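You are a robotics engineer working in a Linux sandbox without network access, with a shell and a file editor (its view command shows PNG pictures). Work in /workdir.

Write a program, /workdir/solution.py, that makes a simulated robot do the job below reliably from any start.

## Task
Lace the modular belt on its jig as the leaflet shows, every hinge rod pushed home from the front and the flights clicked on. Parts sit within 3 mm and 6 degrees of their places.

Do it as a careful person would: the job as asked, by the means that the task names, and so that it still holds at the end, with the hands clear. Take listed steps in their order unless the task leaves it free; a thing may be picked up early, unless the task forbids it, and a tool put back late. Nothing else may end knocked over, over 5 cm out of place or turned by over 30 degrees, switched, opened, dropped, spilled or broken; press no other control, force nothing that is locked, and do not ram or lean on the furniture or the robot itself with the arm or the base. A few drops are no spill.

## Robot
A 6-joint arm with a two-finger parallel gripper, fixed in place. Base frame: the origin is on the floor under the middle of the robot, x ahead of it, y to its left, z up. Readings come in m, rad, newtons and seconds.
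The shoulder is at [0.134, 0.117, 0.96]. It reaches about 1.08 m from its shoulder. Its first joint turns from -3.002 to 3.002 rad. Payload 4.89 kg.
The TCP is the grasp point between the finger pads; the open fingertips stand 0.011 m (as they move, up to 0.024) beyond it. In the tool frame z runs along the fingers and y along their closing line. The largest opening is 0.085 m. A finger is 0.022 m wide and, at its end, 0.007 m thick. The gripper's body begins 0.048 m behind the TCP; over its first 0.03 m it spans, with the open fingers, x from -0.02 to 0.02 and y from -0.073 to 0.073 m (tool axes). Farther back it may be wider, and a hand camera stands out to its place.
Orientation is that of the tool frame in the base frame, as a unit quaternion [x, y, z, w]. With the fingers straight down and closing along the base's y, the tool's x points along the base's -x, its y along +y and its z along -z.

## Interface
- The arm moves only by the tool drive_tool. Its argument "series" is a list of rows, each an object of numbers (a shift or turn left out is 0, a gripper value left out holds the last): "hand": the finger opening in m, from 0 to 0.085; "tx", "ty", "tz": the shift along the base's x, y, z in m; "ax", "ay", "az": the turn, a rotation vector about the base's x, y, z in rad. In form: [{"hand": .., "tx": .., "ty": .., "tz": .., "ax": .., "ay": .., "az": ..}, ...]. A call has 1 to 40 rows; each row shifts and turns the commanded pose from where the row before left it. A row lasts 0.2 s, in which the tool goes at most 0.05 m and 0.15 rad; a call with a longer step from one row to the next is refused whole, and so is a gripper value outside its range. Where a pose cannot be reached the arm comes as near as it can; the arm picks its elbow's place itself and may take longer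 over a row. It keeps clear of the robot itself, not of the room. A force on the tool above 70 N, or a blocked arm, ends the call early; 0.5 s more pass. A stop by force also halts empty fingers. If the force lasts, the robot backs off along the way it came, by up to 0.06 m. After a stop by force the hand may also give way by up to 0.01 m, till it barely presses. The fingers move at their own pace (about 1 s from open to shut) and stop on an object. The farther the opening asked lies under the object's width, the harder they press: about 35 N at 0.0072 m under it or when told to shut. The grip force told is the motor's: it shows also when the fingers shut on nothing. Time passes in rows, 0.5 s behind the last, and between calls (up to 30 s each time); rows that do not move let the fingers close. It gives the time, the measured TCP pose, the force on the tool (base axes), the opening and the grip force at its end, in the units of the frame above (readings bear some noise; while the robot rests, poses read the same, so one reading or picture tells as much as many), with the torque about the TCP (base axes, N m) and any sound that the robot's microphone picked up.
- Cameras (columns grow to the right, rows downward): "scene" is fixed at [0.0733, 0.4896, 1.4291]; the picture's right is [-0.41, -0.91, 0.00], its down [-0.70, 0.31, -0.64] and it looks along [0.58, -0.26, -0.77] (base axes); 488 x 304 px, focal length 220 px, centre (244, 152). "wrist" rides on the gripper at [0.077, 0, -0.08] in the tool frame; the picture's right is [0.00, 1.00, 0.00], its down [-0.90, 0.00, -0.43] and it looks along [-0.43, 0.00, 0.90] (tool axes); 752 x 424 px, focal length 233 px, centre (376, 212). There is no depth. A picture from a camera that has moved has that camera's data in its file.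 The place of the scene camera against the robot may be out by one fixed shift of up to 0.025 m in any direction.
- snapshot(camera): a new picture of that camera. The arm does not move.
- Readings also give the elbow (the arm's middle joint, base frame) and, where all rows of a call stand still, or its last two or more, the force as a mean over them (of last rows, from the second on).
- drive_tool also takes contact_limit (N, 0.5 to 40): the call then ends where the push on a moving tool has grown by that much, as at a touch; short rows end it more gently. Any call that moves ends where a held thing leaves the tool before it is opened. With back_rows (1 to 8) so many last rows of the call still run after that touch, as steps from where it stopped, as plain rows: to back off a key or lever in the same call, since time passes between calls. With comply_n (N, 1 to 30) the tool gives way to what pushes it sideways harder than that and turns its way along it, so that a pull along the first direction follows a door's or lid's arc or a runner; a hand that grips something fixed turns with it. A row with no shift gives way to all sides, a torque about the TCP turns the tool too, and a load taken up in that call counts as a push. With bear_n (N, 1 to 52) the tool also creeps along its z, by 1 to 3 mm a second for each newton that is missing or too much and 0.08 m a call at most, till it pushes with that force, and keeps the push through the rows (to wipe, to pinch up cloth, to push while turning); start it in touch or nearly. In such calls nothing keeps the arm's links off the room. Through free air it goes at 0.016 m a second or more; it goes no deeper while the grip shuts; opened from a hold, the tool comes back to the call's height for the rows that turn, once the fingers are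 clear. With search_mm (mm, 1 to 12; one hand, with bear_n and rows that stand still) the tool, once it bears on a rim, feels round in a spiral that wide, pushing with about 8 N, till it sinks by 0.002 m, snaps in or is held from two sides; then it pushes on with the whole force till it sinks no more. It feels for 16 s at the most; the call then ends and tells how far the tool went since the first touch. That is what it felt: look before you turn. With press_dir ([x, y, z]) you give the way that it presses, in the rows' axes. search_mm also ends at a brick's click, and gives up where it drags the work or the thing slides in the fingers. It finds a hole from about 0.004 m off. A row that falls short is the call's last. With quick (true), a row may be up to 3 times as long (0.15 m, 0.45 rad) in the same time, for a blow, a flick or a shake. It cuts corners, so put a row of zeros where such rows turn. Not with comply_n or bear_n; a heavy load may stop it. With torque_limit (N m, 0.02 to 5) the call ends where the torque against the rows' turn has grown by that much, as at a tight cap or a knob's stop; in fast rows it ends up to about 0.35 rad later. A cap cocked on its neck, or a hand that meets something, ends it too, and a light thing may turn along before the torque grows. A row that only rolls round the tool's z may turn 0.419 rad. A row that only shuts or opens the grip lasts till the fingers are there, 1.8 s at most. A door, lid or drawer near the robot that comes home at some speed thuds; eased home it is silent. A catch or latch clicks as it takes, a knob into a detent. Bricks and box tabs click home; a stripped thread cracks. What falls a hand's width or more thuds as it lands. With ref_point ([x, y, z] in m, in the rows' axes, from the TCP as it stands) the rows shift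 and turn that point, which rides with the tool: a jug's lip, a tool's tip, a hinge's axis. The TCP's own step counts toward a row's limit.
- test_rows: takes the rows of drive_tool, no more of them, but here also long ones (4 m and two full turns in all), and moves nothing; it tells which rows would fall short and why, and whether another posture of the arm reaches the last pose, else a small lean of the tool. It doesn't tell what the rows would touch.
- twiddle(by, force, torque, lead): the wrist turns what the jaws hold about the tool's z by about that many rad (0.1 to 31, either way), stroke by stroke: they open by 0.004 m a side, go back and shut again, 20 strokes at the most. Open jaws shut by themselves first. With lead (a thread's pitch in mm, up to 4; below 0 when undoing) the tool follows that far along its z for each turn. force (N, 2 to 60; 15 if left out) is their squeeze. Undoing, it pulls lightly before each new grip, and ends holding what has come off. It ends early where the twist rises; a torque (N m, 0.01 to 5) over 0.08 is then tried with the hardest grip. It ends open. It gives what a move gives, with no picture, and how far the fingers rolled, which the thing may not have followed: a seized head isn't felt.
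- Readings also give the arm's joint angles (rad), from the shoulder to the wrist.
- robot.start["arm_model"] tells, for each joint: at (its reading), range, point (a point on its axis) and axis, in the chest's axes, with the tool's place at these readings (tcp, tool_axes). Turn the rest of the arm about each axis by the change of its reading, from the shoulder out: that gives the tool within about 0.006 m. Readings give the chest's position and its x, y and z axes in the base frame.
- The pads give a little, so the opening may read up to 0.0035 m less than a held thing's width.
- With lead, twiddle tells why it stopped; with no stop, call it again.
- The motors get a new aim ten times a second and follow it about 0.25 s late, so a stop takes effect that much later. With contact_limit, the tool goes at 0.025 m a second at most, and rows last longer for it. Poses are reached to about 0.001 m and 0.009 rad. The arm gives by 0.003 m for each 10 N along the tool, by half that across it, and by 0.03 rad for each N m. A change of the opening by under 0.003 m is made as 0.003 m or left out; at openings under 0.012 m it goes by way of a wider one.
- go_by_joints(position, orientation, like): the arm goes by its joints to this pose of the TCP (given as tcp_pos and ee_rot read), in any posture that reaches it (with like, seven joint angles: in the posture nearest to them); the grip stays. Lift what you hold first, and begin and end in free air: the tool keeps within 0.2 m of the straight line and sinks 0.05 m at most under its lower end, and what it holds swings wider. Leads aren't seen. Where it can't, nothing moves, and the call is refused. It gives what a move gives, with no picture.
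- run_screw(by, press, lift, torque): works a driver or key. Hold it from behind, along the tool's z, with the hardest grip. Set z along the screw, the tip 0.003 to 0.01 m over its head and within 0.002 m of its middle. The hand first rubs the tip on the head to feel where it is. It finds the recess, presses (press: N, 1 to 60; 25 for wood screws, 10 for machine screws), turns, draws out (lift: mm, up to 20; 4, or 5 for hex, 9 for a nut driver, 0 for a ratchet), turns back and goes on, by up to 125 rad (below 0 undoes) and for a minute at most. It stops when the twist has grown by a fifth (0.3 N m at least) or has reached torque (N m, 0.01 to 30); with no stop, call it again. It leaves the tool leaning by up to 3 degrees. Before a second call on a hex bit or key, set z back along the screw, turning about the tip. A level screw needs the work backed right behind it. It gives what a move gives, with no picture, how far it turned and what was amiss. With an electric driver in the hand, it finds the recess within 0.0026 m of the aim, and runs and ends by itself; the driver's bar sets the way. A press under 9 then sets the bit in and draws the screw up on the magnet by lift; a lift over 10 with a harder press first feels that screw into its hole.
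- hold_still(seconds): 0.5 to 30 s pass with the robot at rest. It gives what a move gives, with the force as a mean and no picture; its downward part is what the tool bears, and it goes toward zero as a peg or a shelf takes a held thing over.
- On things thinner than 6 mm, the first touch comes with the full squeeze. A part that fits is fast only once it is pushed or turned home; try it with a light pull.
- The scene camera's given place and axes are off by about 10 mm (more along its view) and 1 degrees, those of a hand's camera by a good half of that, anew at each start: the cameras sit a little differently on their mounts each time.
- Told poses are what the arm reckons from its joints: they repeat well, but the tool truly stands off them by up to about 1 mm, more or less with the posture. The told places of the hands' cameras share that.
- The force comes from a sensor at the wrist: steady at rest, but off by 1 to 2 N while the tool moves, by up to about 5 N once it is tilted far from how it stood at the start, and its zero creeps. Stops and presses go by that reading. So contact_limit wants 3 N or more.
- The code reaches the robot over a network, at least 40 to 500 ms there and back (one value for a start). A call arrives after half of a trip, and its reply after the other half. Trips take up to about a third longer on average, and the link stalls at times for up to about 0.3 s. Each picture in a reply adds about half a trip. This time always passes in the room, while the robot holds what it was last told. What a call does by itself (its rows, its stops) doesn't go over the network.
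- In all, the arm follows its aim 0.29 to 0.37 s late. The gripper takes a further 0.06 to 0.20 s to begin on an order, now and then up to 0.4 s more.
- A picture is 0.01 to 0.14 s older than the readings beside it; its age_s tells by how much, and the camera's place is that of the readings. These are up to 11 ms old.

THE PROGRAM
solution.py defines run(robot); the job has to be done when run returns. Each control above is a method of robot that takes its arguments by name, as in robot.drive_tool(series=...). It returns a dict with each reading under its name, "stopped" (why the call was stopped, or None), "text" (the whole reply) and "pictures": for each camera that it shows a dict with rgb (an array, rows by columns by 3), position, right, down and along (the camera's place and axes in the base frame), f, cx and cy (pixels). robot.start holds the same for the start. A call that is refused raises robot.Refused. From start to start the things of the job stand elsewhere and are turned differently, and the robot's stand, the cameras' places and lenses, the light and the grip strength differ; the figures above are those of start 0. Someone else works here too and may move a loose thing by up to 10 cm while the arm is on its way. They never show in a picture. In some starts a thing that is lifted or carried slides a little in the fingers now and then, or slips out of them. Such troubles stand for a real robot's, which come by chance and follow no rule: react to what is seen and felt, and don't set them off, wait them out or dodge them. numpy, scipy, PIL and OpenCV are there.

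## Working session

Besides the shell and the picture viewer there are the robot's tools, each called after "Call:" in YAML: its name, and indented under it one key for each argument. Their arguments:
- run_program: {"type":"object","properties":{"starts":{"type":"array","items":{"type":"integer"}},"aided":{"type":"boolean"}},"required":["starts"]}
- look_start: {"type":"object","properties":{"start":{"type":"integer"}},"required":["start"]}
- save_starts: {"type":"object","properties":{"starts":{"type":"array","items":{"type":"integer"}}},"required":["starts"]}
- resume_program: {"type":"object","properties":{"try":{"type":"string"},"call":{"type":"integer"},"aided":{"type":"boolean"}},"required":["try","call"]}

Start 0 reads:
t: 0.0
tcp_pos: [0.4714, -0.1015, 1.0509]
ee_rot: [0.001, 1.0, -0.001, 0.0]
force: [0.0, 0.0, 0.0]
ft_torque: [0.0, 0.0, 0.0]
grip_width: 0.0852
grasp_force: 0.0
joint angles: [-0.564, -0.192, 0.0, 1.979, 1.789, 1.571, -0.562]
elbow: [-0.005, 0.049, 1.377]
chest position: [-0.0001, -0.0001, 0.9599]
chest axes: [[1.0, 0.0, 0.0], [0.0, 1.0, 0.0], [0.0, 0.0, 1.0]]
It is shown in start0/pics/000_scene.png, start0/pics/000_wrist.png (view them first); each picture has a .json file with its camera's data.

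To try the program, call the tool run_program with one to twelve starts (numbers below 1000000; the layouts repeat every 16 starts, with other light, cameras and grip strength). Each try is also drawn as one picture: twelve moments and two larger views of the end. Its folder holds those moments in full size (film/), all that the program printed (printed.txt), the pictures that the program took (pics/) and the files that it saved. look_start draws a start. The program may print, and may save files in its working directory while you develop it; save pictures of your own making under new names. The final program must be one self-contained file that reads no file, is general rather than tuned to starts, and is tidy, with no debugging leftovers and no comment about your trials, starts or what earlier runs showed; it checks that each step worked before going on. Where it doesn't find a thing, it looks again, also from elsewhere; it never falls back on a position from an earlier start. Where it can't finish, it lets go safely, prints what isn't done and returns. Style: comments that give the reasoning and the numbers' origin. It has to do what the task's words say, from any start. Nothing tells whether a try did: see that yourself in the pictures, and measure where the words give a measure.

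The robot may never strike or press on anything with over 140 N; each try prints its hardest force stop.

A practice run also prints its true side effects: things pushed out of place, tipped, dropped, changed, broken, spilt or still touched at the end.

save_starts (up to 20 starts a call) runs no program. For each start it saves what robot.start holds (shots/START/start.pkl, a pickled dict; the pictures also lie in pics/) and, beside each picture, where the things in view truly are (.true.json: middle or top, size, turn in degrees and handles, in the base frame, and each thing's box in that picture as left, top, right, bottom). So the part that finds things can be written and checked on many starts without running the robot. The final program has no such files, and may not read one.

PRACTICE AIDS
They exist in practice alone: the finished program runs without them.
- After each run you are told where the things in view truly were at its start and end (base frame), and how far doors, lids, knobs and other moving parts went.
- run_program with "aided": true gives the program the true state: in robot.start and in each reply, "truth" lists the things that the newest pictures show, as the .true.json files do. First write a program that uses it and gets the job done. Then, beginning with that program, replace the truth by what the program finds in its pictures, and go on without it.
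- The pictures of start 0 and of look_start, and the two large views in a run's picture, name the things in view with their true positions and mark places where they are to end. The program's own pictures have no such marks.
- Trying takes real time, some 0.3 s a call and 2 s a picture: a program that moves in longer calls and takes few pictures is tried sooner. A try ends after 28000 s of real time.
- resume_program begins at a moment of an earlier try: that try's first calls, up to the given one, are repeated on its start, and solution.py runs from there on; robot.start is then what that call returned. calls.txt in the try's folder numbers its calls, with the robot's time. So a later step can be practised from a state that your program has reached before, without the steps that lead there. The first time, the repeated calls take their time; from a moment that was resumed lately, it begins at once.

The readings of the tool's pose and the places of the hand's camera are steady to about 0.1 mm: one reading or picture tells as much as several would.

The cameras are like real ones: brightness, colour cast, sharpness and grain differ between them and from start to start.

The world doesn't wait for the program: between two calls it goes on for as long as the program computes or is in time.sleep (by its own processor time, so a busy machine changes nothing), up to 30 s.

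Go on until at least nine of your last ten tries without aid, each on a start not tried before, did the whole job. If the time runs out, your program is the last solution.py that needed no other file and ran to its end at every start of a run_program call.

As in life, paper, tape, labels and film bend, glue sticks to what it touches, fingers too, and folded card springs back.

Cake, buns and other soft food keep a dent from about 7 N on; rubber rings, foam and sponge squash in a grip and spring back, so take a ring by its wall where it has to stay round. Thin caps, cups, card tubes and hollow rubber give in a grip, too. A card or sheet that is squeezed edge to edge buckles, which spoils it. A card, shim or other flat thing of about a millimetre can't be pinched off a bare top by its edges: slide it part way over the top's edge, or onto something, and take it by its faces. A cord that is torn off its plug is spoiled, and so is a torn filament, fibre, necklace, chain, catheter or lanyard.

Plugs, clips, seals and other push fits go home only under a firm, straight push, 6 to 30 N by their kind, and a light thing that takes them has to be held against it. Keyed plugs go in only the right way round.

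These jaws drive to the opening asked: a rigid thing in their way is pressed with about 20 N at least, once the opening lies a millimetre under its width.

```bash
cd /workdir; ls -laR . | head -50; cat start0/pics/*.json; nproc; free -g; python3 -c "import sys; print(sys.version)"; pip list 2>/dev/null | head -50
```

```text
.:
total 16
drwxr-xr-x  4 agent agent 4096 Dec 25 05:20 .
drwxr-xr-x 22 root  root  4096 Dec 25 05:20 ..
drwxr-xr-x  2 agent agent 4096 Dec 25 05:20 pics
drwxr-xr-x  3 agent agent 4096 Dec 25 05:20 start0

./pics:
total 8
drwxr-xr-x 2 agent agent 4096 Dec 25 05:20 .
drwxr-xr-x 4 agent agent 4096 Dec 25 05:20 ..

./start0:
total 12
drwxr-xr-x 3 agent agent 4096 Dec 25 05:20 .
drwxr-xr-x 4 agent agent 4096 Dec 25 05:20 ..
drwxr-xr-x 2 agent agent 4096 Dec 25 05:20 pics

./start0/pics:
total 728
drwxr-xr-x 2 agent agent   4096 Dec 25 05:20 .
drwxr-xr-x 3 agent agent   4096 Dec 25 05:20 ..
-rw-r--r-- 1 agent agent    198 Jan  1  1970 000_scene.json
-rw-r--r-- 1 agent agent 262082 Jan  1  1970 000_scene.png
-rw-r--r-- 1 agent agent    197 Jan  1  1970 000_wrist.json
-rw-r--r-- 1 agent agent 463221 Jan  1  1970 000_wrist.png
{"position": [0.0733, 0.4896, 1.4291], "right": [-0.4078, -0.9131, 0.0], "down": [-0.7043, 0.3145, -0.6365], "along": [0.5811, -0.2595, -0.7713], "f": 220.5, "cx": 244.0, "cy": 152.0, "age_s": 0.03}{"position": [0.395, -0.1015, 1.1317], "right": [0.0021, 1.0, -0.0015], "down": [0.9026, -0.0013, 0.4305], "along": [0.4305, -0.0022, -0.9026], "f": 233.4, "cx": 376.0, "cy": 212.0, "age_s": 0.054}2
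               total        used        free      shared  buff/cache   available
Mem:               3           0           3           0           0           3
Swap:              0           0           0
3.13.15 (main, Aug  5 2026, 12:25:43) [GCC 15.3.0]
```

View /workdir/start0/pics/000_scene.png

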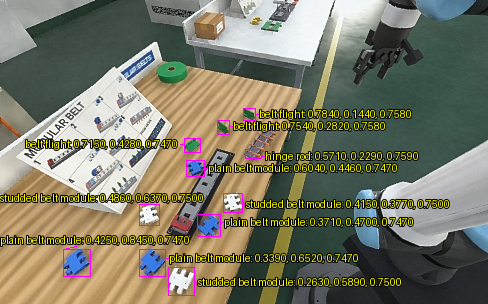

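View /workdir/start0/pics/000_wrist.png

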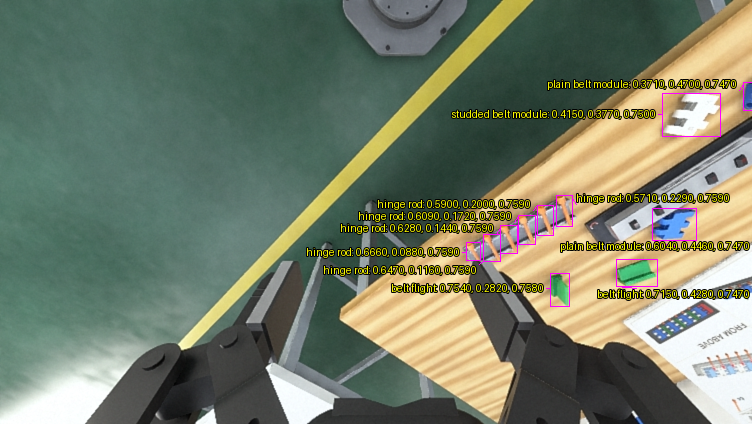

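Call:
save_starts:
  starts: [0,1,2,3,4,5,6,7,8,9,10,11,12,13,14,15]

```text
shots/0: start.pkl, pics/000_scene.true.json, pics/000_wrist.true.json
shots/1: start.pkl, pics/000_scene.true.json, pics/000_wrist.true.json
shots/2: start.pkl, pics/000_scene.true.json, pics/000_wrist.true.json
shots/3: start.pkl, pics/000_scene.true.json, pics/000_wrist.true.json
shots/4: start.pkl, pics/000_scene.true.json, pics/000_wrist.true.json
shots/5: start.pkl, pics/000_scene.true.json, pics/000_wrist.true.json
shots/6: start.pkl, pics/000_scene.true.json, pics/000_wrist.true.json
shots/7: start.pkl, pics/000_scene.true.json, pics/000_wrist.true.json
shots/8: start.pkl, pics/000_scene.true.json, pics/000_wrist.true.json
shots/9: start.pkl, pics/000_scene.true.json, pics/000_wrist.true.json
shots/10: start.pkl, pics/000_scene.true.json, pics/000_wrist.true.json
shots/11: start.pkl, pics/000_scene.true.json, pics/000_wrist.true.json
shots/12: start.pkl, pics/000_scene.true.json, pics/000_wrist.true.json
shots/13: start.pkl, pics/000_scene.true.json, pics/000_wrist.true.json
shots/14: start.pkl, pics/000_scene.true.json, pics/000_wrist.true.json
shots/15: start.pkl, pics/000_scene.true.json, pics/000_wrist.true.json
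```

```bash
cd /workdir; python3 -c "
import numpy, scipy, PIL, cv2
print(numpy.__version__, scipy.__version__, PIL.__version__, cv2.__version__)
try:
    import matplotlib; print(matplotlib.__version__)
except Exception as e: print(e)
"; ls -R shots | head -30
```

```text
2.3.5 1.16.1 12.3.0 4.12.0
No module named 'matplotlib'
shots:
0
1
10
11
12
13
14
15
2
3
4
5
6
7
8
9

shots/0:
pics
start.pkl

shots/0/pics:
000_scene.json
000_scene.png
000_scene.true.json
000_wrist.json
000_wrist.png
000_wrist.true.json
```

```bash
cd /workdir; cat shots/0/pics/000_scene.true.json; echo; cat shots/0/pics/000_wrist.true.json; echo; python3 -c "
import pickle, numpy as np
s=pickle.load(open('shots/0/start.pkl','rb'))
for k,v in s.items():
    if k=='pictures':
        for c,p in v.items(): print(c,{a:(b.shape if a=='rgb' else b) for a,b in p.items()})
    else: print(k,v)
"
```

```text
{"time_s": 0.0, "things": [{"name": "plain belt module", "centre": [0.371, 0.47, 0.747], "size": [0.054, 0.056, 0.014], "yaw": 27.0, "tilt": 0, "foot_top_z": [0.74, 0.754], "box": [197, 214, 220, 236]}, {"name": "studded belt module", "centre": [0.486, 0.637, 0.75], "size": [0.054, 0.056, 0.02], "yaw": -89.0, "tilt": 0, "foot_top_z": [0.74, 0.759], "box": [139, 204, 159, 225]}, {"name": "plain belt module", "centre": [0.339, 0.652, 0.747], "size": [0.054, 0.056, 0.014], "yaw": -61.0, "tilt": 0, "foot_top_z": [0.74, 0.754], "box": [139, 249, 165, 276]}, {"name": "studded belt module", "centre": [0.263, 0.589, 0.75], "size": [0.054, 0.056, 0.02], "yaw": -43.0, "tilt": 0, "foot_top_z": [0.74, 0.759], "box": [168, 267, 194, 295]}, {"name": "plain belt module", "centre": [0.425, 0.845, 0.747], "size": [0.054, 0.056, 0.014], "yaw": -68.0, "tilt": 0, "foot_top_z": [0.74, 0.754], "box": [63, 249, 90, 276]},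 {"name": "studded belt module", "centre": [0.415, 0.377, 0.75], "size": [0.054, 0.056, 0.02], "yaw": -97.0, "tilt": 0, "foot_top_z": [0.74, 0.759], "box": [223, 193, 242, 212]}, {"name": "plain belt module", "centre": [0.604, 0.446, 0.747], "size": [0.054, 0.056, 0.014], "yaw": 97.0, "tilt": 0, "foot_top_z": [0.74, 0.754], "box": [186, 160, 204, 176]}, {"name": "hinge rod", "centre": [0.571, 0.229, 0.759], "size": [0.011, 0.069, 0.011], "yaw": -56.0, "tilt": 0, "foot_top_z": [0.753, 0.764], "box": [245, 149, 261, 158]}, {"name": "hinge rod", "centre": [0.59, 0.2, 0.759], "size": [0.011, 0.069, 0.011], "yaw": -56.0, "tilt": 0, "foot_top_z": [0.753, 0.764]}, {"name": "hinge rod", "centre": [0.609, 0.172, 0.759], "size": [0.011, 0.069, 0.011], "yaw": -56.0, "tilt": 0, "foot_top_z": [0.753, 0.764]}, {"name": "hinge rod", "centre": [0.628, 0.144, 0.759], "size": [0.011, 0.069, 0.011], "yaw": -56.0, "tilt": 0, "foot_top_z": [0.753, 0.764]}, {"name": "hinge rod", "centre": [0.647, 0.116, 0.759], "size": [0.011, 0.069, 0.011], "yaw": -56.0, "tilt": 0, "foot_top_z": [0.753, 0.764]}, {"name": "hinge rod", "centre": [0.666, 0.088, 0.759], "size": [0.011, 0.069, 0.011], "yaw": -56.0, "tilt": 0, "foot_top_z": [0.753, 0.764]}, {"name": "belt flight", "centre": [0.715, 0.428, 0.747], "size": [0.02, 0.056, 0.037], "yaw": -152.0, "tilt": 104, "foot_top_z": [0.733, 0.762], "box": [184, 138, 200, 152]}, {"name": "belt flight", "centre": [0.754, 0.282, 0.758], "size": [0.02, 0.056, 0.037], "yaw": -70.0, "tilt": 0, "foot_top_z": [0.74, 0.777], "box": [217, 120, 229, 134]}, {"name": "belt flight", "centre": [0.784, 0.144, 0.758], "size": [0.02, 0.056, 0.037], "yaw": -61.0, "tilt": 0, "foot_top_z": [0.74, 0.777], "box": [243, 108, 255, 120]}]}
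{"time_s": 0.0, "things": [{"name": "plain belt module", "centre": [0.371, 0.47, 0.747], "size": [0.054, 0.056, 0.014], "yaw": 27.0, "tilt": 0, "foot_top_z": [0.74, 0.754], "box": [743, 82, 752, 110]}, {"name": "studded belt module", "centre": [0.486, 0.637, 0.75], "size": [0.054, 0.056, 0.02], "yaw": -89.0, "tilt": 0, "foot_top_z": [0.74, 0.759]}, {"name": "plain belt module", "centre": [0.339, 0.652, 0.747], "size": [0.054, 0.056, 0.014], "yaw": -61.0, "tilt": 0, "foot_top_z": [0.74, 0.754]}, {"name": "studded belt module", "centre": [0.263, 0.589, 0.75], "size": [0.054, 0.056, 0.02], "yaw": -43.0, "tilt": 0, "foot_top_z": [0.74, 0.759]}, {"name": "plain belt module", "centre": [0.425, 0.845, 0.747], "size": [0.054, 0.056, 0.014], "yaw": -68.0, "tilt": 0, "foot_top_z": [0.74, 0.754]}, {"name": "studded belt module", "centre": [0.415, 0.377, 0.75], "size": [0.054, 0.056, 0.02], "yaw": -97.0, "tilt": 0, "foot_top_z": [0.74, 0.759], "box": [662, 93, 720, 136]}, {"name": "plain belt module", "centre": [0.604, 0.446, 0.747], "size": [0.054, 0.056, 0.014], "yaw": 97.0, "tilt": 0, "foot_top_z": [0.74, 0.754], "box": [652, 208, 696, 240]}, {"name": "hinge rod", "centre": [0.571, 0.229, 0.759], "size": [0.011, 0.069, 0.011], "yaw": -56.0, "tilt": 0, "foot_top_z": [0.753, 0.764], "box": [556, 195, 572, 226]}, {"name": "hinge rod", "centre": [0.59, 0.2, 0.759], "size": [0.011, 0.069, 0.011], "yaw": -56.0, "tilt": 0, "foot_top_z": [0.753, 0.764], "box": [537, 205, 553, 235]}, {"name": "hinge rod", "centre": [0.609, 0.172, 0.759], "size": [0.011, 0.069, 0.011], "yaw": -56.0, "tilt": 0, "foot_top_z": [0.753, 0.764], "box": [518, 215, 535, 244]}, {"name": "hinge rod", "centre": [0.628, 0.144, 0.759], "size": [0.011, 0.069, 0.011], "yaw": -56.0, "tilt": 0, "foot_top_z": [0.753, 0.764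], "box": [500, 225, 517, 253]}, {"name": "hinge rod", "centre": [0.647, 0.116, 0.759], "size": [0.011, 0.069, 0.011], "yaw": -56.0, "tilt": 0, "foot_top_z": [0.753, 0.764], "box": [483, 234, 500, 261]}, {"name": "hinge rod", "centre": [0.666, 0.088, 0.759], "size": [0.011, 0.069, 0.011], "yaw": -56.0, "tilt": 0, "foot_top_z": [0.753, 0.764], "box": [466, 242, 480, 260]}, {"name": "belt flight", "centre": [0.715, 0.428, 0.747], "size": [0.02, 0.056, 0.037], "yaw": -152.0, "tilt": 104, "foot_top_z": [0.733, 0.762], "box": [616, 259, 657, 286]}, {"name": "belt flight", "centre": [0.754, 0.282, 0.758], "size": [0.02, 0.056, 0.037], "yaw": -70.0, "tilt": 0, "foot_top_z": [0.74, 0.777], "box": [550, 273, 569, 306]}, {"name": "belt flight", "centre": [0.784, 0.144, 0.758], "size": [0.02, 0.056, 0.037], "yaw": -61.0, "tilt": 0, "foot_top_z": [0.74, 0.777]}]}
stopped None
text t: 0.0
tcp_pos: [0.4714, -0.1015, 1.0509]
ee_rot: [0.001, 1.0, -0.001, 0.0]
force: [0.0, 0.0, 0.0]
ft_torque: [0.0, 0.0, 0.0]
grip_width: 0.0852
grasp_force: 0.0
joint angles: [-0.564, -0.192, 0.0, 1.979, 1.789, 1.571, -0.562]
elbow: [-0.005, 0.049, 1.377]
chest position: [-0.0001, -0.0001, 0.9599]
chest axes: [[1.0, 0.0, 0.0], [0.0, 1.0, 0.0], [0.0, 0.0, 1.0]]
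t 0.0
tcp_pos [0.4714, -0.1015, 1.0509]
ee_rot [0.001, 1.0, -0.001, 0.0]
force [0.0, 0.0, 0.0]
ft_torque [0.0, 0.0, 0.0]
grip_width 0.0852
grasp_force 0.0
joint angles [-0.564, -0.192, 0.0, 1.979, 1.789, 1.571, -0.562]
elbow [-0.005, 0.049, 1.377]
chest position [-0.0001, -0.0001, 0.9599]
chest axes [[1.0, 0.0, 0.0], [0.0, 1.0, 0.0], [0.0, 0.0, 1.0]]
scene {'position': array([0.0733, 0.4896, 1.4291]), 'right': array([-0.4078, -0.9131,  0.    ]), 'down': array([-0.7043,  0.3145, -0.6365]), 'along': array([ 0.5811, -0.2595, -0.7713]), 'f': 220.5, 'cx': 244.0, 'cy': 152.0, 'age_s': 0.03, 'rgb': (304, 488, 3)}
wrist {'position': array([ 0.395 , -0.1015,  1.1317]), 'right': array([ 0.0021,  1.    , -0.0015]), 'down': array([ 0.9026, -0.0013,  0.4305]), 'along': array([ 0.4305, -0.0022, -0.9026]), 'f': 233.4, 'cx': 376.0, 'cy': 212.0, 'age_s': 0.054, 'rgb': (424, 752, 3)}
arm_model {'at': [-0.56304, -0.19181, 0.0, 1.97938, 1.78861, 1.57132, -0.56147], 'range': [[-2.96706, 2.96706], [-1.65806, 1.95477], [0.0, 0.0], [0.03491, 2.86234], [-1.15192, 4.76475], [-2.96706, 2.96706], [-3.05433, 3.05433]], 'point': [[0.06, 0.0, 0.0], [0.1337, 0.1167, 0.0], [0.1337, 0.1167, 0.0], [-0.0048, 0.0491, 0.4172], [0.319, -0.1552, 0.3329], [0.3868, -0.0478, 0.3329], [0.4714, -0.1012, 0.233]], 'axis': [[0.0, 0.0, 1.0], [0.5337, 0.8457, 0.0], [0.0, 0.0, 0.0], [0.5337, 0.8457, 0.0], [-0.5337, -0.8457, 0.0], [-0.8457, 0.5337, -0.0009], [0.0005, -0.001, -1.0]], 'slides': [False, False, False, False, False, False, False], 'tcp': [0.4715, -0.1014, 0.0909], 'tool_axes': [[-1.0, 0.0014, -0.0005], [0.0014, 1.0, -0.001], [0.0005, -0.001, -1.0]]}
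```

```bash
cd /workdir; python3 -c "
from PIL import Image
W,H=488,304
for k in range(2):
    im=Image.new('RGB',(W*3,H*3))
    for i in range(8):
        im.paste(Image.open(f'shots/{k*8+i}/pics/000_scene.png'),((i%3)*W,(i//3)*H))
    im.save(f'/tmp/scenes{k}.png')
"
```

```text
(no output)
```

View /tmp/scenes0.png

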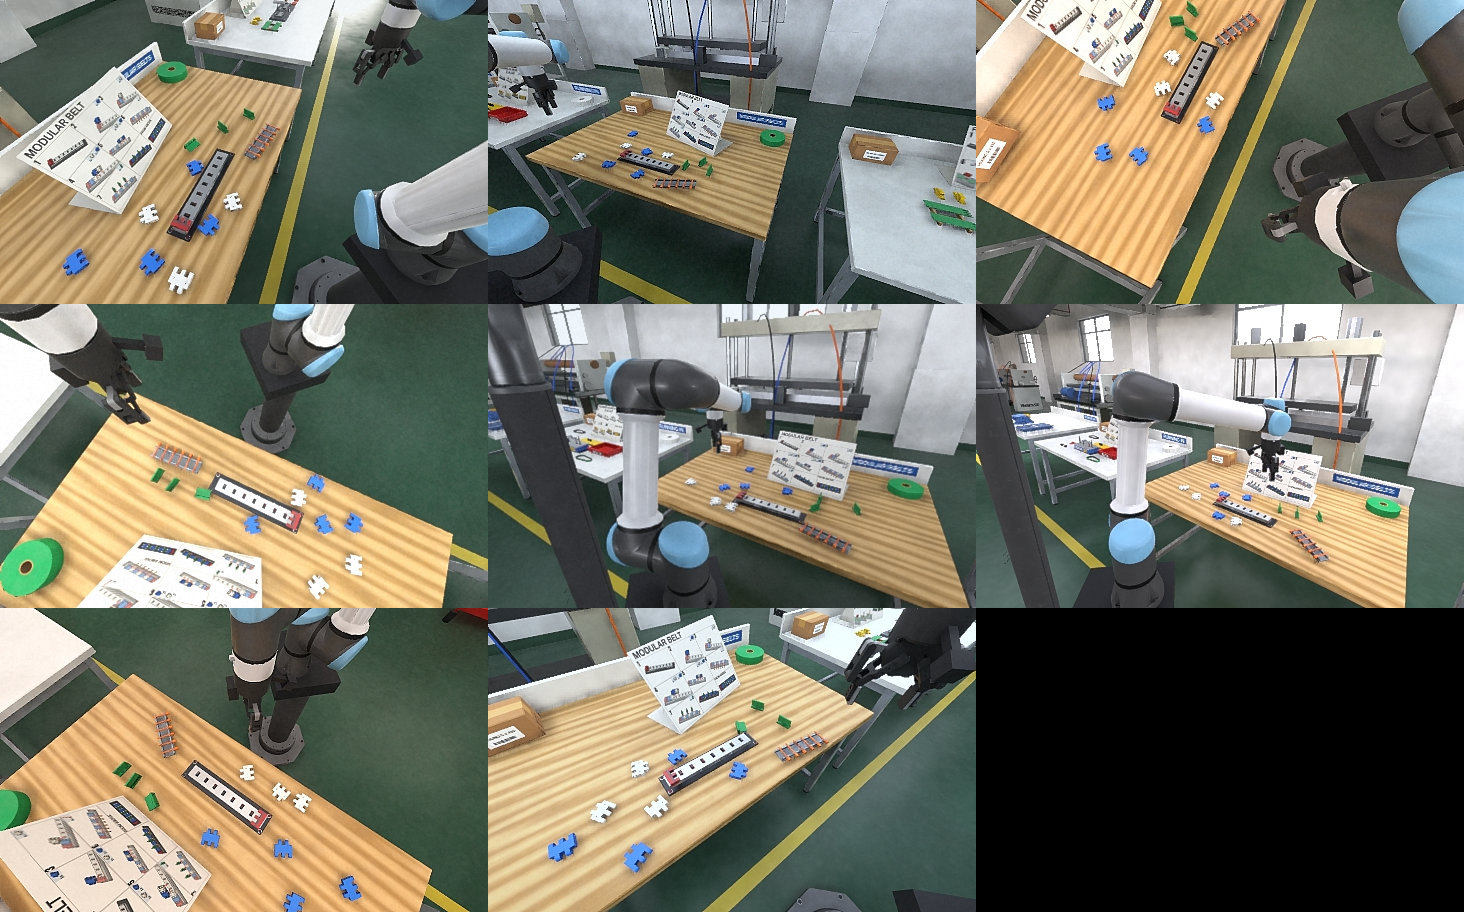

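View /tmp/scenes1.png

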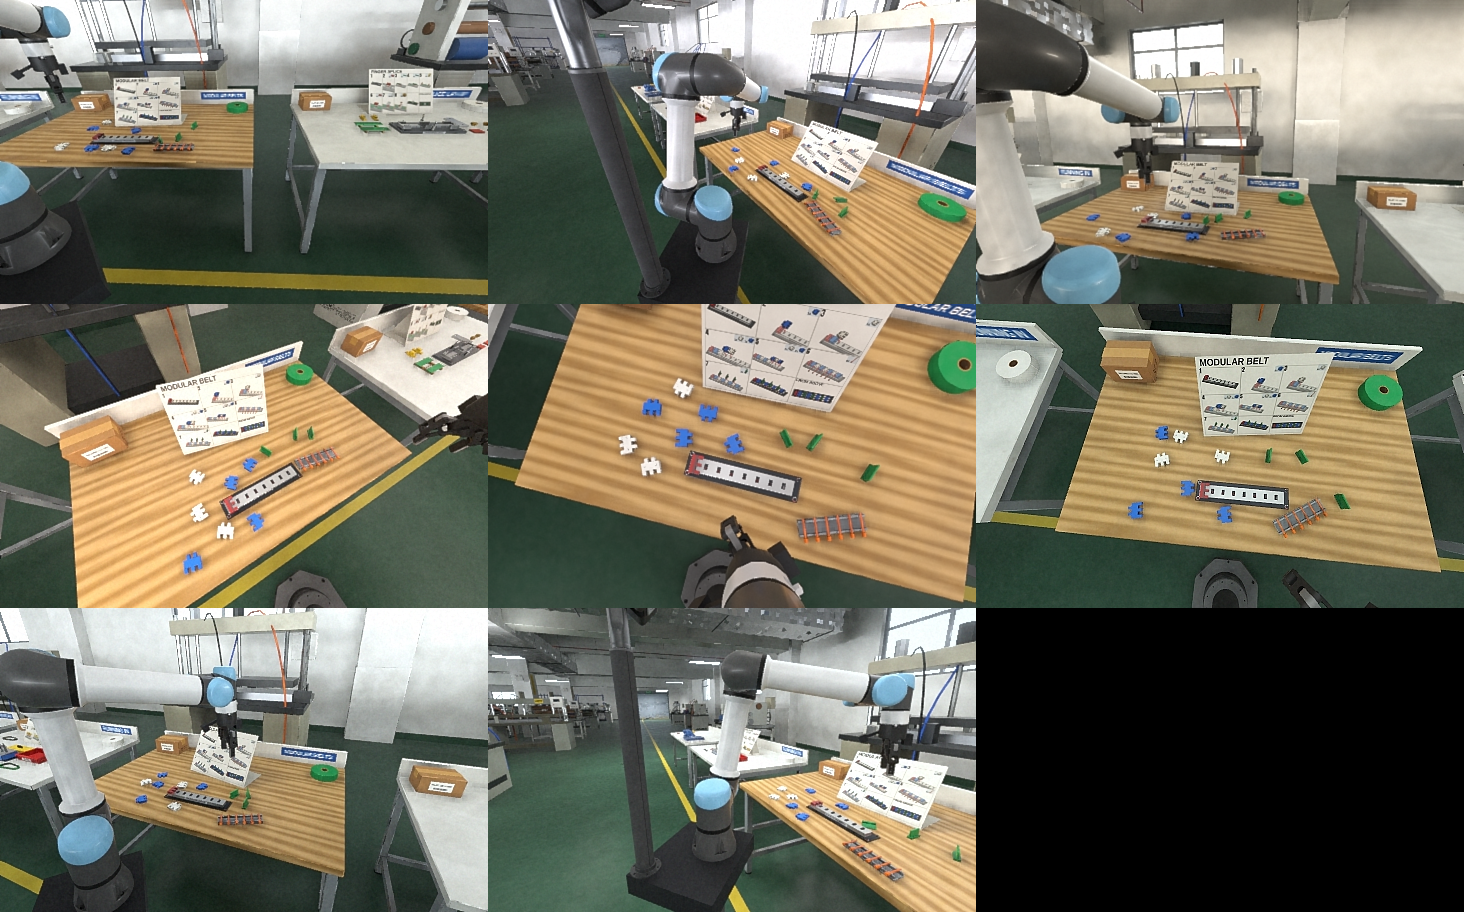

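```bash
cd /workdir; python3 -c "
import json,pickle
for s in range(16):
    st=pickle.load(open(f'shots/{s}/start.pkl','rb'))
    print('START',s,st['tcp_pos'],st['ee_rot'],st['joint angles'],st['chest position'], 'wf',st['pictures']['wrist']['f'], st['pictures']['wrist']['rgb'].shape,'sf',st['pictures']['scene']['f'], st['pictures']['scene']['position'])
    t=json.load(open(f'shots/{s}/pics/000_scene.true.json'))
    for o in t['things']:
        print('   ',o['name'],o['centre'],o['size'],o['yaw'],o['tilt'],o['foot_top_z'], {k:v for k,v in o.items() if k not in ('name','centre','size','yaw','tilt','foot_top_z','box')})
" | awk '!/hinge rod/ || c++%6==0 || c%6==0'
```

```text
START 0 [0.4714, -0.1015, 1.0509] [0.001, 1.0, -0.001, 0.0] [-0.564, -0.192, 0.0, 1.979, 1.789, 1.571, -0.562] [-0.0001, -0.0001, 0.9599] wf 233.4 (424, 752, 3) sf 220.5 [0.0733 0.4896 1.4291]
    plain belt module [0.371, 0.47, 0.747] [0.054, 0.056, 0.014] 27.0 0 [0.74, 0.754] {}
    studded belt module [0.486, 0.637, 0.75] [0.054, 0.056, 0.02] -89.0 0 [0.74, 0.759] {}
    plain belt module [0.339, 0.652, 0.747] [0.054, 0.056, 0.014] -61.0 0 [0.74, 0.754] {}
    studded belt module [0.263, 0.589, 0.75] [0.054, 0.056, 0.02] -43.0 0 [0.74, 0.759] {}
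    plain belt module [0.425, 0.845, 0.747] [0.054, 0.056, 0.014] -68.0 0 [0.74, 0.754] {}
    studded belt module [0.415, 0.377, 0.75] [0.054, 0.056, 0.02] -97.0 0 [0.74, 0.759] {}
    plain belt module [0.604, 0.446, 0.747] [0.054, 0.056, 0.014] 97.0 0 [0.74, 0.754] {}
    hinge rod [0.571, 0.229, 0.759] [0.011, 0.069, 0.011] -56.0 0 [0.753, 0.764] {}
    hinge rod [0.666, 0.088, 0.759] [0.011, 0.069, 0.011] -56.0 0 [0.753, 0.764] {}
    belt flight [0.715, 0.428, 0.747] [0.02, 0.056, 0.037] -152.0 104 [0.733, 0.762] {}
    belt flight [0.754, 0.282, 0.758] [0.02, 0.056, 0.037] -70.0 0 [0.74, 0.777] {}
    belt flight [0.784, 0.144, 0.758] [0.02, 0.056, 0.037] -61.0 0 [0.74, 0.777] {}
START 1 [0.033, 0.6332, 1.0641] [0.0, 1.0, 0.001, 0.0] [1.4, 0.314, 0.0, 1.405, 1.721, 1.571, 1.4] [0.0001, 0.0001, 0.9599] wf 233.4 (424, 752, 3) sf 203.0 [ 0.4137 -0.4699  1.4372]
    plain belt module [0.168, 0.578, 0.747] [0.054, 0.056, 0.014] 52.0 0 [0.74, 0.754] {}
    studded belt module [0.021, 0.718, 0.75] [0.054, 0.056, 0.02] 150.0 0 [0.74, 0.759] {}
    plain belt module [0.31, 0.429, 0.747] [0.054, 0.056, 0.014] 119.0 0 [0.74, 0.754] {}
    studded belt module [0.263, 0.737, 0.75] [0.054, 0.056, 0.02] -145.0 0 [0.74, 0.759] {}
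    plain belt module [0.367, 0.623, 0.747] [0.054, 0.056, 0.014] 17.0 0 [0.74, 0.754] {}
    studded belt module [0.471, 0.538, 0.75] [0.054, 0.056, 0.02] 53.0 0 [0.74, 0.759] {}
    plain belt module [0.307, 0.882, 0.747] [0.054, 0.056, 0.014] 147.0 0 [0.74, 0.754] {}
    belt flight [0.546, 0.398, 0.758] [0.02, 0.056, 0.037] -43.0 0 [0.74, 0.777] {}
    belt flight [0.638, 0.39, 0.758] [0.02, 0.056, 0.037] -60.0 0 [0.74, 0.777] {}
    belt flight [0.649, 0.307, 0.758] [0.02, 0.056, 0.037] -40.0 0 [0.74, 0.777] {}
START 2 [-0.016, 0.5135, 1.0458] [0.0, 1.0, 0.0, 0.0] [1.457, 0.051, 0.0, 1.768, 1.82, 1.571, 1.457] [-0.0, -0.0, 0.9601] wf 233.4 (424, 752, 3) sf 192.8 [0.0582 0.6469 1.4208]
    plain belt module [0.29, 0.85, 0.747] [0.054, 0.056, 0.014] 114.0 0 [0.74, 0.754] {}
    studded belt module [0.395, 0.532, 0.75] [0.054, 0.056, 0.02] -151.0 0 [0.74, 0.759] {}
    plain belt module [0.311, 0.596, 0.747] [0.054, 0.056, 0.014] -86.0 0 [0.74, 0.754] {}
    studded belt module [0.513, 0.697, 0.75] [0.054, 0.056, 0.02] 179.0 0 [0.74, 0.759] {}
    plain belt module [0.527, 0.912, 0.747] [0.054, 0.056, 0.014] -4.0 0 [0.74, 0.754] {}
    studded belt module [0.628, 0.617, 0.75] [0.054, 0.056, 0.02] 114.0 0 [0.74, 0.759] {}
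    plain belt module [0.344, 0.97, 0.747] [0.054, 0.056, 0.014] -87.0 0 [0.74, 0.754] {}
    hinge rod [0.641, 0.374, 0.759] [0.011, 0.069, 0.011] -71.0 0 [0.753, 0.764] {}
    belt flight [0.781, 0.549, 0.758] [0.02, 0.056, 0.037] -15.0 0 [0.74, 0.777] {}
    belt flight [0.698, 0.516, 0.758] [0.02, 0.056, 0.037] -57.0 0 [0.74, 0.777] {}
    belt flight [0.815, 0.47, 0.758] [0.02, 0.056, 0.037] -67.0 0 [0.74, 0.777] {}
START 3 [0.5391, 0.232, 1.0936] [0.0, 1.0, 0.0, 0.001] [0.197, 0.061, 0.0, 1.635, 1.698, 1.571, 0.195] [0.0, 0.0001, 0.96] wf 233.4 (424, 752, 3) sf 172.1 [0.3966 0.4901 1.4213]
    plain belt module [0.118, 0.527, 0.747] [0.054, 0.056, 0.014] 37.0 0 [0.74, 0.754] {}
    studded belt module [0.266, 0.836, 0.75] [0.054, 0.056, 0.02] 112.0 0 [0.74, 0.759] {}
    plain belt module [0.055, 0.707, 0.747] [0.054, 0.056, 0.014] -54.0 0 [0.74, 0.754] {}
    studded belt module [0.121, 0.821, 0.75] [0.054, 0.056, 0.02] 152.0 0 [0.74, 0.759] {}
    plain belt module [0.404, 0.585, 0.747] [0.054, 0.056, 0.014] 173.0 0 [0.74, 0.754] {}
    studded belt module [0.205, 0.556, 0.75] [0.054, 0.056, 0.02] -33.0 0 [0.74, 0.759] {}
    plain belt module [0.163, 0.672, 0.747] [0.054, 0.056, 0.014] -178.0 0 [0.74, 0.754] {}
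    hinge rod [0.608, 0.242, 0.759] [0.011, 0.069, 0.011] -40.0 0 [0.753, 0.764] {}
    hinge rod [0.634, 0.22, 0.759] [0.011, 0.069, 0.011] -40.0 0 [0.753, 0.764] {}
    belt flight [0.537, 0.42, 0.751] [0.02, 0.056, 0.037] 58.0 88 [0.74, 0.761] {}
    belt flight [0.635, 0.349, 0.758] [0.02, 0.056, 0.037] -54.0 0 [0.74, 0.777] {}
    belt flight [0.68, 0.295, 0.758] [0.02, 0.056, 0.037] -46.0 0 [0.74, 0.777] {}
START 4 [0.2595, 0.5702, 1.0202] [0.0, 1.0, 0.0, 0.0] [1.011, 0.267, 0.0, 1.581, 1.848, 1.571, 1.011] [0.0001, 0.0, 0.9599] wf 233.4 (424, 752, 3) sf 236.3 [ 0.0595 -0.4644  1.4444]
    plain belt module [0.425, 0.628, 0.747] [0.054, 0.056, 0.014] 70.0 0 [0.74, 0.754] {}
    studded belt module [0.237, 0.526, 0.75] [0.054, 0.056, 0.02] 165.0 0 [0.74, 0.759] {}
    plain belt module [0.309, 0.649, 0.747] [0.054, 0.056, 0.014] -76.0 0 [0.74, 0.754] {}
    studded belt module [0.297, 0.459, 0.75] [0.054, 0.056, 0.02] -35.0 0 [0.74, 0.759] {}
    plain belt module [0.63, 0.512, 0.747] [0.054, 0.056, 0.014] 145.0 0 [0.74, 0.754] {}
    studded belt module [0.134, 0.759, 0.75] [0.054, 0.056, 0.02] 25.0 0 [0.74, 0.759] {}
    plain belt module [0.517, 0.82, 0.747] [0.054, 0.056, 0.014] -42.0 0 [0.74, 0.754] {}
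    hinge rod [0.615, 0.138, 0.759] [0.011, 0.069, 0.011] -56.0 0 [0.753, 0.764] {}
    hinge rod [0.634, 0.11, 0.759] [0.011, 0.069, 0.011] -56.0 0 [0.753, 0.764] {}
    belt flight [0.682, 0.332, 0.758] [0.02, 0.056, 0.037] -81.0 0 [0.74, 0.777] {}
    belt flight [0.752, 0.396, 0.758] [0.02, 0.056, 0.037] -43.0 0 [0.74, 0.777] {}
    belt flight [0.864, 0.267, 0.758] [0.02, 0.056, 0.037] -17.0 0 [0.74, 0.777] {}
START 5 [0.539, 0.2838, 1.0572] [0.0, 1.0, 0.0, 0.001] [0.293, 0.134, 0.0, 1.648, 1.784, 1.571, 0.293] [-0.0001, 0.0, 0.9599] wf 233.4 (424, 752, 3) sf 244.6 [ 0.2254 -0.6123  1.4474]
    plain belt module [0.432, 0.711, 0.747] [0.054, 0.056, 0.014] 44.0 0 [0.74, 0.754] {}
    studded belt module [0.264, 0.701, 0.75] [0.054, 0.056, 0.02] -4.0 0 [0.74, 0.759] {}
    plain belt module [0.56, 0.658, 0.747] [0.054, 0.056, 0.014] -19.0 0 [0.74, 0.754] {}
    studded belt module [0.449, 0.423, 0.75] [0.054, 0.056, 0.02] 162.0 0 [0.74, 0.759] {}
    plain belt module [0.367, 0.486, 0.747] [0.054, 0.056, 0.014] 42.0 0 [0.74, 0.754] {}
    studded belt module [0.193, 0.821, 0.75] [0.054, 0.056, 0.02] 85.0 0 [0.74, 0.759] {}
    plain belt module [0.389, 0.84, 0.747] [0.054, 0.056, 0.014] -80.0 0 [0.74, 0.754] {}
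    hinge rod [0.723, 0.207, 0.759] [0.011, 0.069, 0.011] -80.0 0 [0.753, 0.764] {}
    hinge rod [0.729, 0.174, 0.759] [0.011, 0.069, 0.011] -80.0 0 [0.753, 0.764] {}
    belt flight [0.706, 0.51, 0.758] [0.02, 0.056, 0.037] -20.0 0 [0.74, 0.777] {}
    belt flight [0.78, 0.454, 0.758] [0.02, 0.056, 0.037] -23.0 0 [0.74, 0.777] {}
    belt flight [0.88, 0.41, 0.758] [0.02, 0.056, 0.037] -13.0 0 [0.74, 0.777] {}
START 6 [0.3246, 0.3522, 0.9964] [0.001, 1.0, 0.0, 0.0] [0.618, -0.106, 0.0, 2.053, 1.946, 1.571, 0.62] [-0.0, 0.0001, 0.9599] wf 233.4 (424, 752, 3) sf 179.0 [0.398  0.6369 1.4222]
    plain belt module [0.274, 0.873, 0.747] [0.054, 0.056, 0.014] 146.0 0 [0.74, 0.754] {}
    studded belt module [0.343, 0.445, 0.75] [0.054, 0.056, 0.02] 178.0 0 [0.74, 0.759] {}
    plain belt module [0.093, 0.864, 0.747] [0.054, 0.056, 0.014] -172.0 0 [0.74, 0.754] {}
    studded belt module [0.236, 0.538, 0.75] [0.054, 0.056, 0.02] -142.0 0 [0.74, 0.759] {}
    plain belt module [0.501, 0.647, 0.747] [0.054, 0.056, 0.014] 69.0 0 [0.74, 0.754] {}
    studded belt module [0.169, 0.582, 0.75] [0.054, 0.056, 0.02] 136.0 0 [0.74, 0.759] {}
    plain belt module [0.269, 0.72, 0.747] [0.054, 0.056, 0.014] 77.0 0 [0.74, 0.754] {}
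    hinge rod [0.645, 0.21, 0.759] [0.011, 0.069, 0.011] -80.0 0 [0.753, 0.764] {}
    hinge rod [0.651, 0.177, 0.759] [0.011, 0.069, 0.011] -80.0 0 [0.753, 0.764] {}
    belt flight [0.699, 0.495, 0.747] [0.02, 0.056, 0.037] 21.0 104 [0.733, 0.762] {}
    belt flight [0.761, 0.407, 0.758] [0.02, 0.056, 0.037] -37.0 0 [0.74, 0.777] {}
    belt flight [0.804, 0.354, 0.758] [0.02, 0.056, 0.037] -46.0 0 [0.74, 0.777] {}
    rod rest [0.647, 0.228, 0.75] [0.2, 0.05, 0.02] -80.0 0 [0.74, 0.76] {}
START 7 [0.4132, 0.2766, 1.0641] [0.0, 1.0, 0.001, 0.0] [0.361, -0.134, 0.0, 1.897, 1.765, 1.569, 0.361] [-0.0, -0.0, 0.9601] wf 233.4 (424, 752, 3) sf 193.1 [0.0735 0.5034 1.2677]
    plain belt module [0.436, 0.52, 0.747] [0.054, 0.056, 0.014] 81.0 0 [0.74, 0.754] {}
    studded belt module [0.241, 0.888, 0.75] [0.054, 0.056, 0.02] -99.0 0 [0.74, 0.759] {}
    plain belt module [0.136, 0.932, 0.747] [0.054, 0.056, 0.014] 42.0 0 [0.74, 0.754] {}
    studded belt module [0.275, 0.736, 0.75] [0.054, 0.056, 0.02] 59.0 0 [0.74, 0.759] {}
    plain belt module [0.466, 0.744, 0.747] [0.054, 0.056, 0.014] -124.0 0 [0.74, 0.754] {}
    studded belt module [0.398, 0.845, 0.75] [0.054, 0.056, 0.02] 119.0 0 [0.74, 0.759] {}
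    plain belt module [0.147, 0.741, 0.747] [0.054, 0.056, 0.014] -110.0 0 [0.74, 0.754] {}
    hinge rod [0.604, 0.267, 0.759] [0.011, 0.069, 0.011] -54.0 0 [0.753, 0.764] {}
    hinge rod [0.624, 0.239, 0.759] [0.011, 0.069, 0.011] -54.0 0 [0.753, 0.764] {}
    belt flight [0.642, 0.538, 0.751] [0.02, 0.056, 0.037] 45.0 90 [0.74, 0.761] {}
    belt flight [0.691, 0.372, 0.758] [0.02, 0.056, 0.037] -35.0 0 [0.74, 0.777] {}
    belt flight [0.781, 0.482, 0.758] [0.02, 0.056, 0.037] -19.0 0 [0.74, 0.777] {}
START 8 [0.2498, 0.4377, 1.0486] [-0.001, 1.0, 0.0, 0.0] [0.876, -0.054, 0.0, 1.866, 1.813, 1.571, 0.876] [-0.0, -0.0001, 0.9601] wf 233.4 (424, 752, 3) sf 208.3 [ 0.2432 -0.6245  1.2794]
    plain belt module [0.523, 0.671, 0.747] [0.054, 0.056, 0.014] 168.0 0 [0.74, 0.754] {}
    studded belt module [0.428, 0.944, 0.75] [0.054, 0.056, 0.02] -23.0 0 [0.74, 0.759] {}
    plain belt module [0.277, 0.612, 0.747] [0.054, 0.056, 0.014] 50.0 0 [0.74, 0.754] {}
    studded belt module [0.166, 0.748, 0.75] [0.054, 0.056, 0.02] -35.0 0 [0.74, 0.759] {}
    plain belt module [0.406, 0.451, 0.747] [0.054, 0.056, 0.014] -47.0 0 [0.74, 0.754] {}
    studded belt module [0.339, 0.548, 0.75] [0.054, 0.056, 0.02] 37.0 0 [0.74, 0.759] {}
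    plain belt module [0.342, 0.898, 0.747] [0.054, 0.056, 0.014] -126.0 0 [0.74, 0.754] {}
    hinge rod [0.622, 0.275, 0.759] [0.011, 0.069, 0.011] -43.0 0 [0.753, 0.764] {}
    hinge rod [0.647, 0.251, 0.759] [0.011, 0.069, 0.011] -43.0 0 [0.753, 0.764] {}
    belt flight [0.571, 0.435, 0.758] [0.02, 0.056, 0.037] -20.0 0 [0.74, 0.777] {}
    belt flight [0.656, 0.392, 0.758] [0.02, 0.056, 0.037] -52.0 0 [0.74, 0.777] {}
    belt flight [0.802, 0.466, 0.758] [0.02, 0.056, 0.037] -61.0 0 [0.74, 0.777] {}
START 9 [0.0215, 0.5889, 1.0135] [0.0, 1.0, 0.0, 0.0] [1.407, 0.239, 0.0, 1.635, 1.874, 1.571, 1.408] [0.0, -0.0, 0.9598] wf 233.4 (424, 752, 3) sf 193.5 [ 0.2123 -0.4655  1.4411]
    plain belt module [0.258, 0.726, 0.747] [0.054, 0.056, 0.014] -48.0 0 [0.74, 0.754] {}
    studded belt module [0.135, 0.52, 0.75] [0.054, 0.056, 0.02] -88.0 0 [0.74, 0.759] {}
    plain belt module [-0.042, 0.869, 0.747] [0.054, 0.056, 0.014] 66.0 0 [0.74, 0.754] {}
    studded belt module [0.024, 0.714, 0.75] [0.054, 0.056, 0.02] 136.0 0 [0.74, 0.759] {}
    plain belt module [0.447, 0.498, 0.747] [0.054, 0.056, 0.014] -17.0 0 [0.74, 0.754] {}
    studded belt module [0.327, 0.58, 0.75] [0.054, 0.056, 0.02] 136.0 0 [0.74, 0.759] {}
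    plain belt module [-0.002, 0.601, 0.747] [0.054, 0.056, 0.014] -45.0 0 [0.74, 0.754] {}
    belt flight [0.484, 0.43, 0.758] [0.02, 0.056, 0.037] -25.0 0 [0.74, 0.777] {}
    belt flight [0.604, 0.425, 0.747] [0.02, 0.056, 0.037] 102.0 104 [0.733, 0.762] {}
    belt flight [0.593, 0.322, 0.758] [0.02, 0.056, 0.037] -44.0 0 [0.74, 0.777] {}
START 10 [0.2665, 0.3913, 1.0604] [0.0, 1.0, 0.0, 0.0] [0.777, -0.148, 0.0, 1.918, 1.772, 1.571, 0.777] [-0.0002, -0.0, 0.9601] wf 233.4 (424, 752, 3) sf 233.0 [ 0.0708 -0.4664  1.2935]
    plain belt module [0.208, 0.604, 0.747] [0.054, 0.056, 0.014] -161.0 0 [0.74, 0.754] {}
    studded belt module [0.339, 0.907, 0.75] [0.054, 0.056, 0.02] 100.0 0 [0.74, 0.759] {}
    plain belt module [0.473, 0.442, 0.747] [0.054, 0.056, 0.014] -110.0 0 [0.74, 0.754] {}
    studded belt module [0.135, 0.709, 0.75] [0.054, 0.056, 0.02] 160.0 0 [0.74, 0.759] {}
    plain belt module [0.535, 0.656, 0.747] [0.054, 0.056, 0.014] -23.0 0 [0.74, 0.754] {}
    studded belt module [0.383, 0.763, 0.75] [0.054, 0.056, 0.02] -131.0 0 [0.74, 0.759] {}
    plain belt module [0.101, 0.919, 0.747] [0.054, 0.056, 0.014] -34.0 0 [0.74, 0.754] {}
    hinge rod [0.597, 0.366, 0.759] [0.011, 0.069, 0.011] -25.0 0 [0.753, 0.764] {}
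    hinge rod [0.628, 0.352, 0.759] [0.011, 0.069, 0.011] -25.0 0 [0.753, 0.764] {}
    belt flight [0.663, 0.527, 0.758] [0.02, 0.056, 0.037] -65.0 0 [0.74, 0.777] {}
    belt flight [0.591, 0.537, 0.758] [0.02, 0.056, 0.037] -54.0 0 [0.74, 0.777] {}
    belt flight [0.82, 0.483, 0.758] [0.02, 0.056, 0.037] -69.0 0 [0.74, 0.777] {}
START 11 [0.6192, 0.0546, 1.0325] [0.002, 1.0, 0.001, 0.001] [-0.145, 0.161, 0.0, 1.682, 1.843, 1.569, -0.141] [-0.0, 0.0002, 0.96] wf 233.4 (424, 752, 3) sf 167.1 [0.2386 0.5051 1.4249]
    plain belt module [0.46, 0.61, 0.747] [0.054, 0.056, 0.014] -83.0 0 [0.74, 0.754] {}
    studded belt module [0.279, 0.574, 0.75] [0.054, 0.056, 0.02] -167.0 0 [0.74, 0.759] {}
    plain belt module [0.34, 0.473, 0.747] [0.054, 0.056, 0.014] 137.0 0 [0.74, 0.754] {}
    studded belt module [0.442, 0.76, 0.75] [0.054, 0.056, 0.02] -11.0 0 [0.74, 0.759] {}
    plain belt module [0.563, 0.558, 0.747] [0.054, 0.056, 0.014] -108.0 0 [0.74, 0.754] {}
    studded belt module [0.308, 0.692, 0.75] [0.054, 0.056, 0.02] -39.0 0 [0.74, 0.759] {}
    plain belt module [0.156, 0.649, 0.747] [0.054, 0.056, 0.014] -148.0 0 [0.74, 0.754] {}
    hinge rod [0.621, 0.339, 0.759] [0.011, 0.069, 0.011] -55.0 0 [0.753, 0.764] {}
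    hinge rod [0.641, 0.311, 0.759] [0.011, 0.069, 0.011] -55.0 0 [0.753, 0.764] {}
    belt flight [0.645, 0.502, 0.758] [0.02, 0.056, 0.037] -22.0 0 [0.74, 0.777] {}
    belt flight [0.779, 0.382, 0.758] [0.02, 0.056, 0.037] -81.0 0 [0.74, 0.777] {}
    belt flight [0.804, 0.31, 0.758] [0.02, 0.056, 0.037] -74.0 0 [0.74, 0.777] {}
START 12 [0.3633, 0.3921, 1.0242] [-0.002, 1.0, 0.0, 0.0] [0.639, 0.009, 0.0, 1.869, 1.878, 1.571, 0.635] [0.0, -0.0002, 0.96] wf 233.4 (424, 752, 3) sf 215.4 [0.4029 0.5048 1.4203]
    plain belt module [0.462, 0.612, 0.747] [0.054, 0.056, 0.014] -8.0 0 [0.74, 0.754] {}
    studded belt module [0.177, 0.786, 0.75] [0.054, 0.056, 0.02] 160.0 0 [0.74, 0.759] {}
    plain belt module [0.301, 0.854, 0.747] [0.054, 0.056, 0.014] -125.0 0 [0.74, 0.754] {}
    studded belt module [0.206, 0.688, 0.75] [0.054, 0.056, 0.02] -109.0 0 [0.74, 0.759] {}
    plain belt module [0.444, 0.742, 0.747] [0.054, 0.056, 0.014] 49.0 0 [0.74, 0.754] {}
    studded belt module [0.416, 0.856, 0.75] [0.054, 0.056, 0.02] 33.0 0 [0.74, 0.759] {}
    plain belt module [0.338, 0.712, 0.747] [0.054, 0.056, 0.014] 147.0 0 [0.74, 0.754] {}
    hinge rod [0.508, 0.282, 0.759] [0.011, 0.069, 0.011] -25.0 0 [0.753, 0.764] {}
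    hinge rod [0.538, 0.268, 0.759] [0.011, 0.069, 0.011] -25.0 0 [0.753, 0.764] {}
    belt flight [0.614, 0.542, 0.758] [0.02, 0.056, 0.037] -8.0 0 [0.74, 0.777] {}
    belt flight [0.682, 0.487, 0.758] [0.02, 0.056, 0.037] -69.0 0 [0.74, 0.777] {}
    belt flight [0.772, 0.321, 0.758] [0.02, 0.056, 0.037] -66.0 0 [0.74, 0.777] {}
START 13 [0.4019, 0.2961, 1.084] [0.0, 1.0, 0.0, 0.0] [0.412, -0.133, 0.0, 1.845, 1.712, 1.571, 0.414] [-0.0001, -0.0, 0.9601] wf 233.4 (424, 752, 3) sf 163.0 [0.4069 0.5083 1.4214]
    plain belt module [0.322, 0.632, 0.747] [0.054, 0.056, 0.014] 143.0 0 [0.74, 0.754] {}
    studded belt module [0.506, 0.644, 0.75] [0.054, 0.056, 0.02] 36.0 0 [0.74, 0.759] {}
    plain belt module [0.375, 0.892, 0.747] [0.054, 0.056, 0.014] -33.0 0 [0.74, 0.754] {}
    studded belt module [0.427, 0.826, 0.75] [0.054, 0.056, 0.02] 35.0 0 [0.74, 0.759] {}
    plain belt module [0.369, 0.465, 0.747] [0.054, 0.056, 0.014] -34.0 0 [0.74, 0.754] {}
    studded belt module [0.309, 0.794, 0.75] [0.054, 0.056, 0.02] -117.0 0 [0.74, 0.759] {}
    plain belt module [0.118, 0.693, 0.747] [0.054, 0.056, 0.014] -33.0 0 [0.74, 0.754] {}
    hinge rod [0.5, 0.298, 0.759] [0.011, 0.069, 0.011] -14.0 0 [0.753, 0.764] {}
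    hinge rod [0.532, 0.29, 0.759] [0.011, 0.069, 0.011] -14.0 0 [0.753, 0.764] {}
    belt flight [0.657, 0.523, 0.758] [0.02, 0.056, 0.037] -52.0 0 [0.74, 0.777] {}
    belt flight [0.755, 0.434, 0.758] [0.02, 0.056, 0.037] -15.0 0 [0.74, 0.777] {}
    belt flight [0.742, 0.218, 0.758] [0.02, 0.056, 0.037] -22.0 0 [0.74, 0.777] {}
START 14 [0.5241, 0.1975, 1.091] [0.0, 1.0, 0.0, 0.0] [0.134, -0.005, 0.0, 1.709, 1.703, 1.571, 0.134] [0.0001, 0.0, 0.9598] wf 233.4 (424, 752, 3) sf 238.9 [ 0.235  -0.6165  1.4437]
    plain belt module [0.271, 0.685, 0.747] [0.054, 0.056, 0.014] -152.0 0 [0.74, 0.754] {}
    studded belt module [0.207, 0.749, 0.75] [0.054, 0.056, 0.02] -84.0 0 [0.74, 0.759] {}
    plain belt module [0.492, 0.555, 0.747] [0.054, 0.056, 0.014] 125.0 0 [0.74, 0.754] {}
    studded belt module [0.32, 0.427, 0.75] [0.054, 0.056, 0.02] -147.0 0 [0.74, 0.759] {}
    plain belt module [0.173, 0.562, 0.747] [0.054, 0.056, 0.014] 1.0 0 [0.74, 0.754] {}
    studded belt module [0.391, 0.619, 0.75] [0.054, 0.056, 0.02] -27.0 0 [0.74, 0.759] {}
    plain belt module [0.304, 0.795, 0.747] [0.054, 0.056, 0.014] 78.0 0 [0.74, 0.754] {}
    hinge rod [0.489, 0.225, 0.759] [0.011, 0.069, 0.011] -21.0 0 [0.753, 0.764] {}
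    hinge rod [0.521, 0.213, 0.759] [0.011, 0.069, 0.011] -21.0 0 [0.753, 0.764] {}
    belt flight [0.621, 0.395, 0.758] [0.02, 0.056, 0.037] -68.0 0 [0.74, 0.777] {}
    belt flight [0.687, 0.367, 0.758] [0.02, 0.056, 0.037] -16.0 0 [0.74, 0.777] {}
    belt flight [0.638, 0.294, 0.758] [0.02, 0.056, 0.037] -43.0 0 [0.74, 0.777] {}
START 15 [0.5847, 0.2601, 1.0633] [0.0, 1.0, 0.0, -0.001] [0.23, 0.201, 0.0, 1.552, 1.751, 1.571, 0.23] [0.0, 0.0, 0.96] wf 233.4 (424, 752, 3) sf 227.4 [ 0.3853 -0.6139  1.2908]
    plain belt module [0.324, 0.823, 0.747] [0.054, 0.056, 0.014] -147.0 0 [0.74, 0.754] {}
    studded belt module [0.225, 0.68, 0.75] [0.054, 0.056, 0.02] -68.0 0 [0.74, 0.759] {}
    plain belt module [0.308, 0.446, 0.747] [0.054, 0.056, 0.014] -19.0 0 [0.74, 0.754] {}
    studded belt module [0.151, 0.792, 0.75] [0.054, 0.056, 0.02] 162.0 0 [0.74, 0.759] {}
    plain belt module [0.497, 0.646, 0.747] [0.054, 0.056, 0.014] -135.0 0 [0.74, 0.754] {}
    studded belt module [0.133, 0.642, 0.75] [0.054, 0.056, 0.02] -116.0 0 [0.74, 0.759] {}
    plain belt module [0.249, 0.554, 0.747] [0.054, 0.056, 0.014] 137.0 0 [0.74, 0.754] {}
    hinge rod [0.505, 0.274, 0.759] [0.011, 0.069, 0.011] -48.0 0 [0.753, 0.764] {}
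    hinge rod [0.527, 0.248, 0.759] [0.011, 0.069, 0.011] -48.0 0 [0.753, 0.764] {}
    belt flight [0.595, 0.465, 0.747] [0.02, 0.056, 0.037] -93.0 104 [0.733, 0.762] {}
    belt flight [0.751, 0.44, 0.758] [0.02, 0.056, 0.037] -46.0 0 [0.74, 0.777] {}
    belt flight [0.849, 0.341, 0.758] [0.02, 0.056, 0.037] -20.0 0 [0.74, 0.777] {}
```

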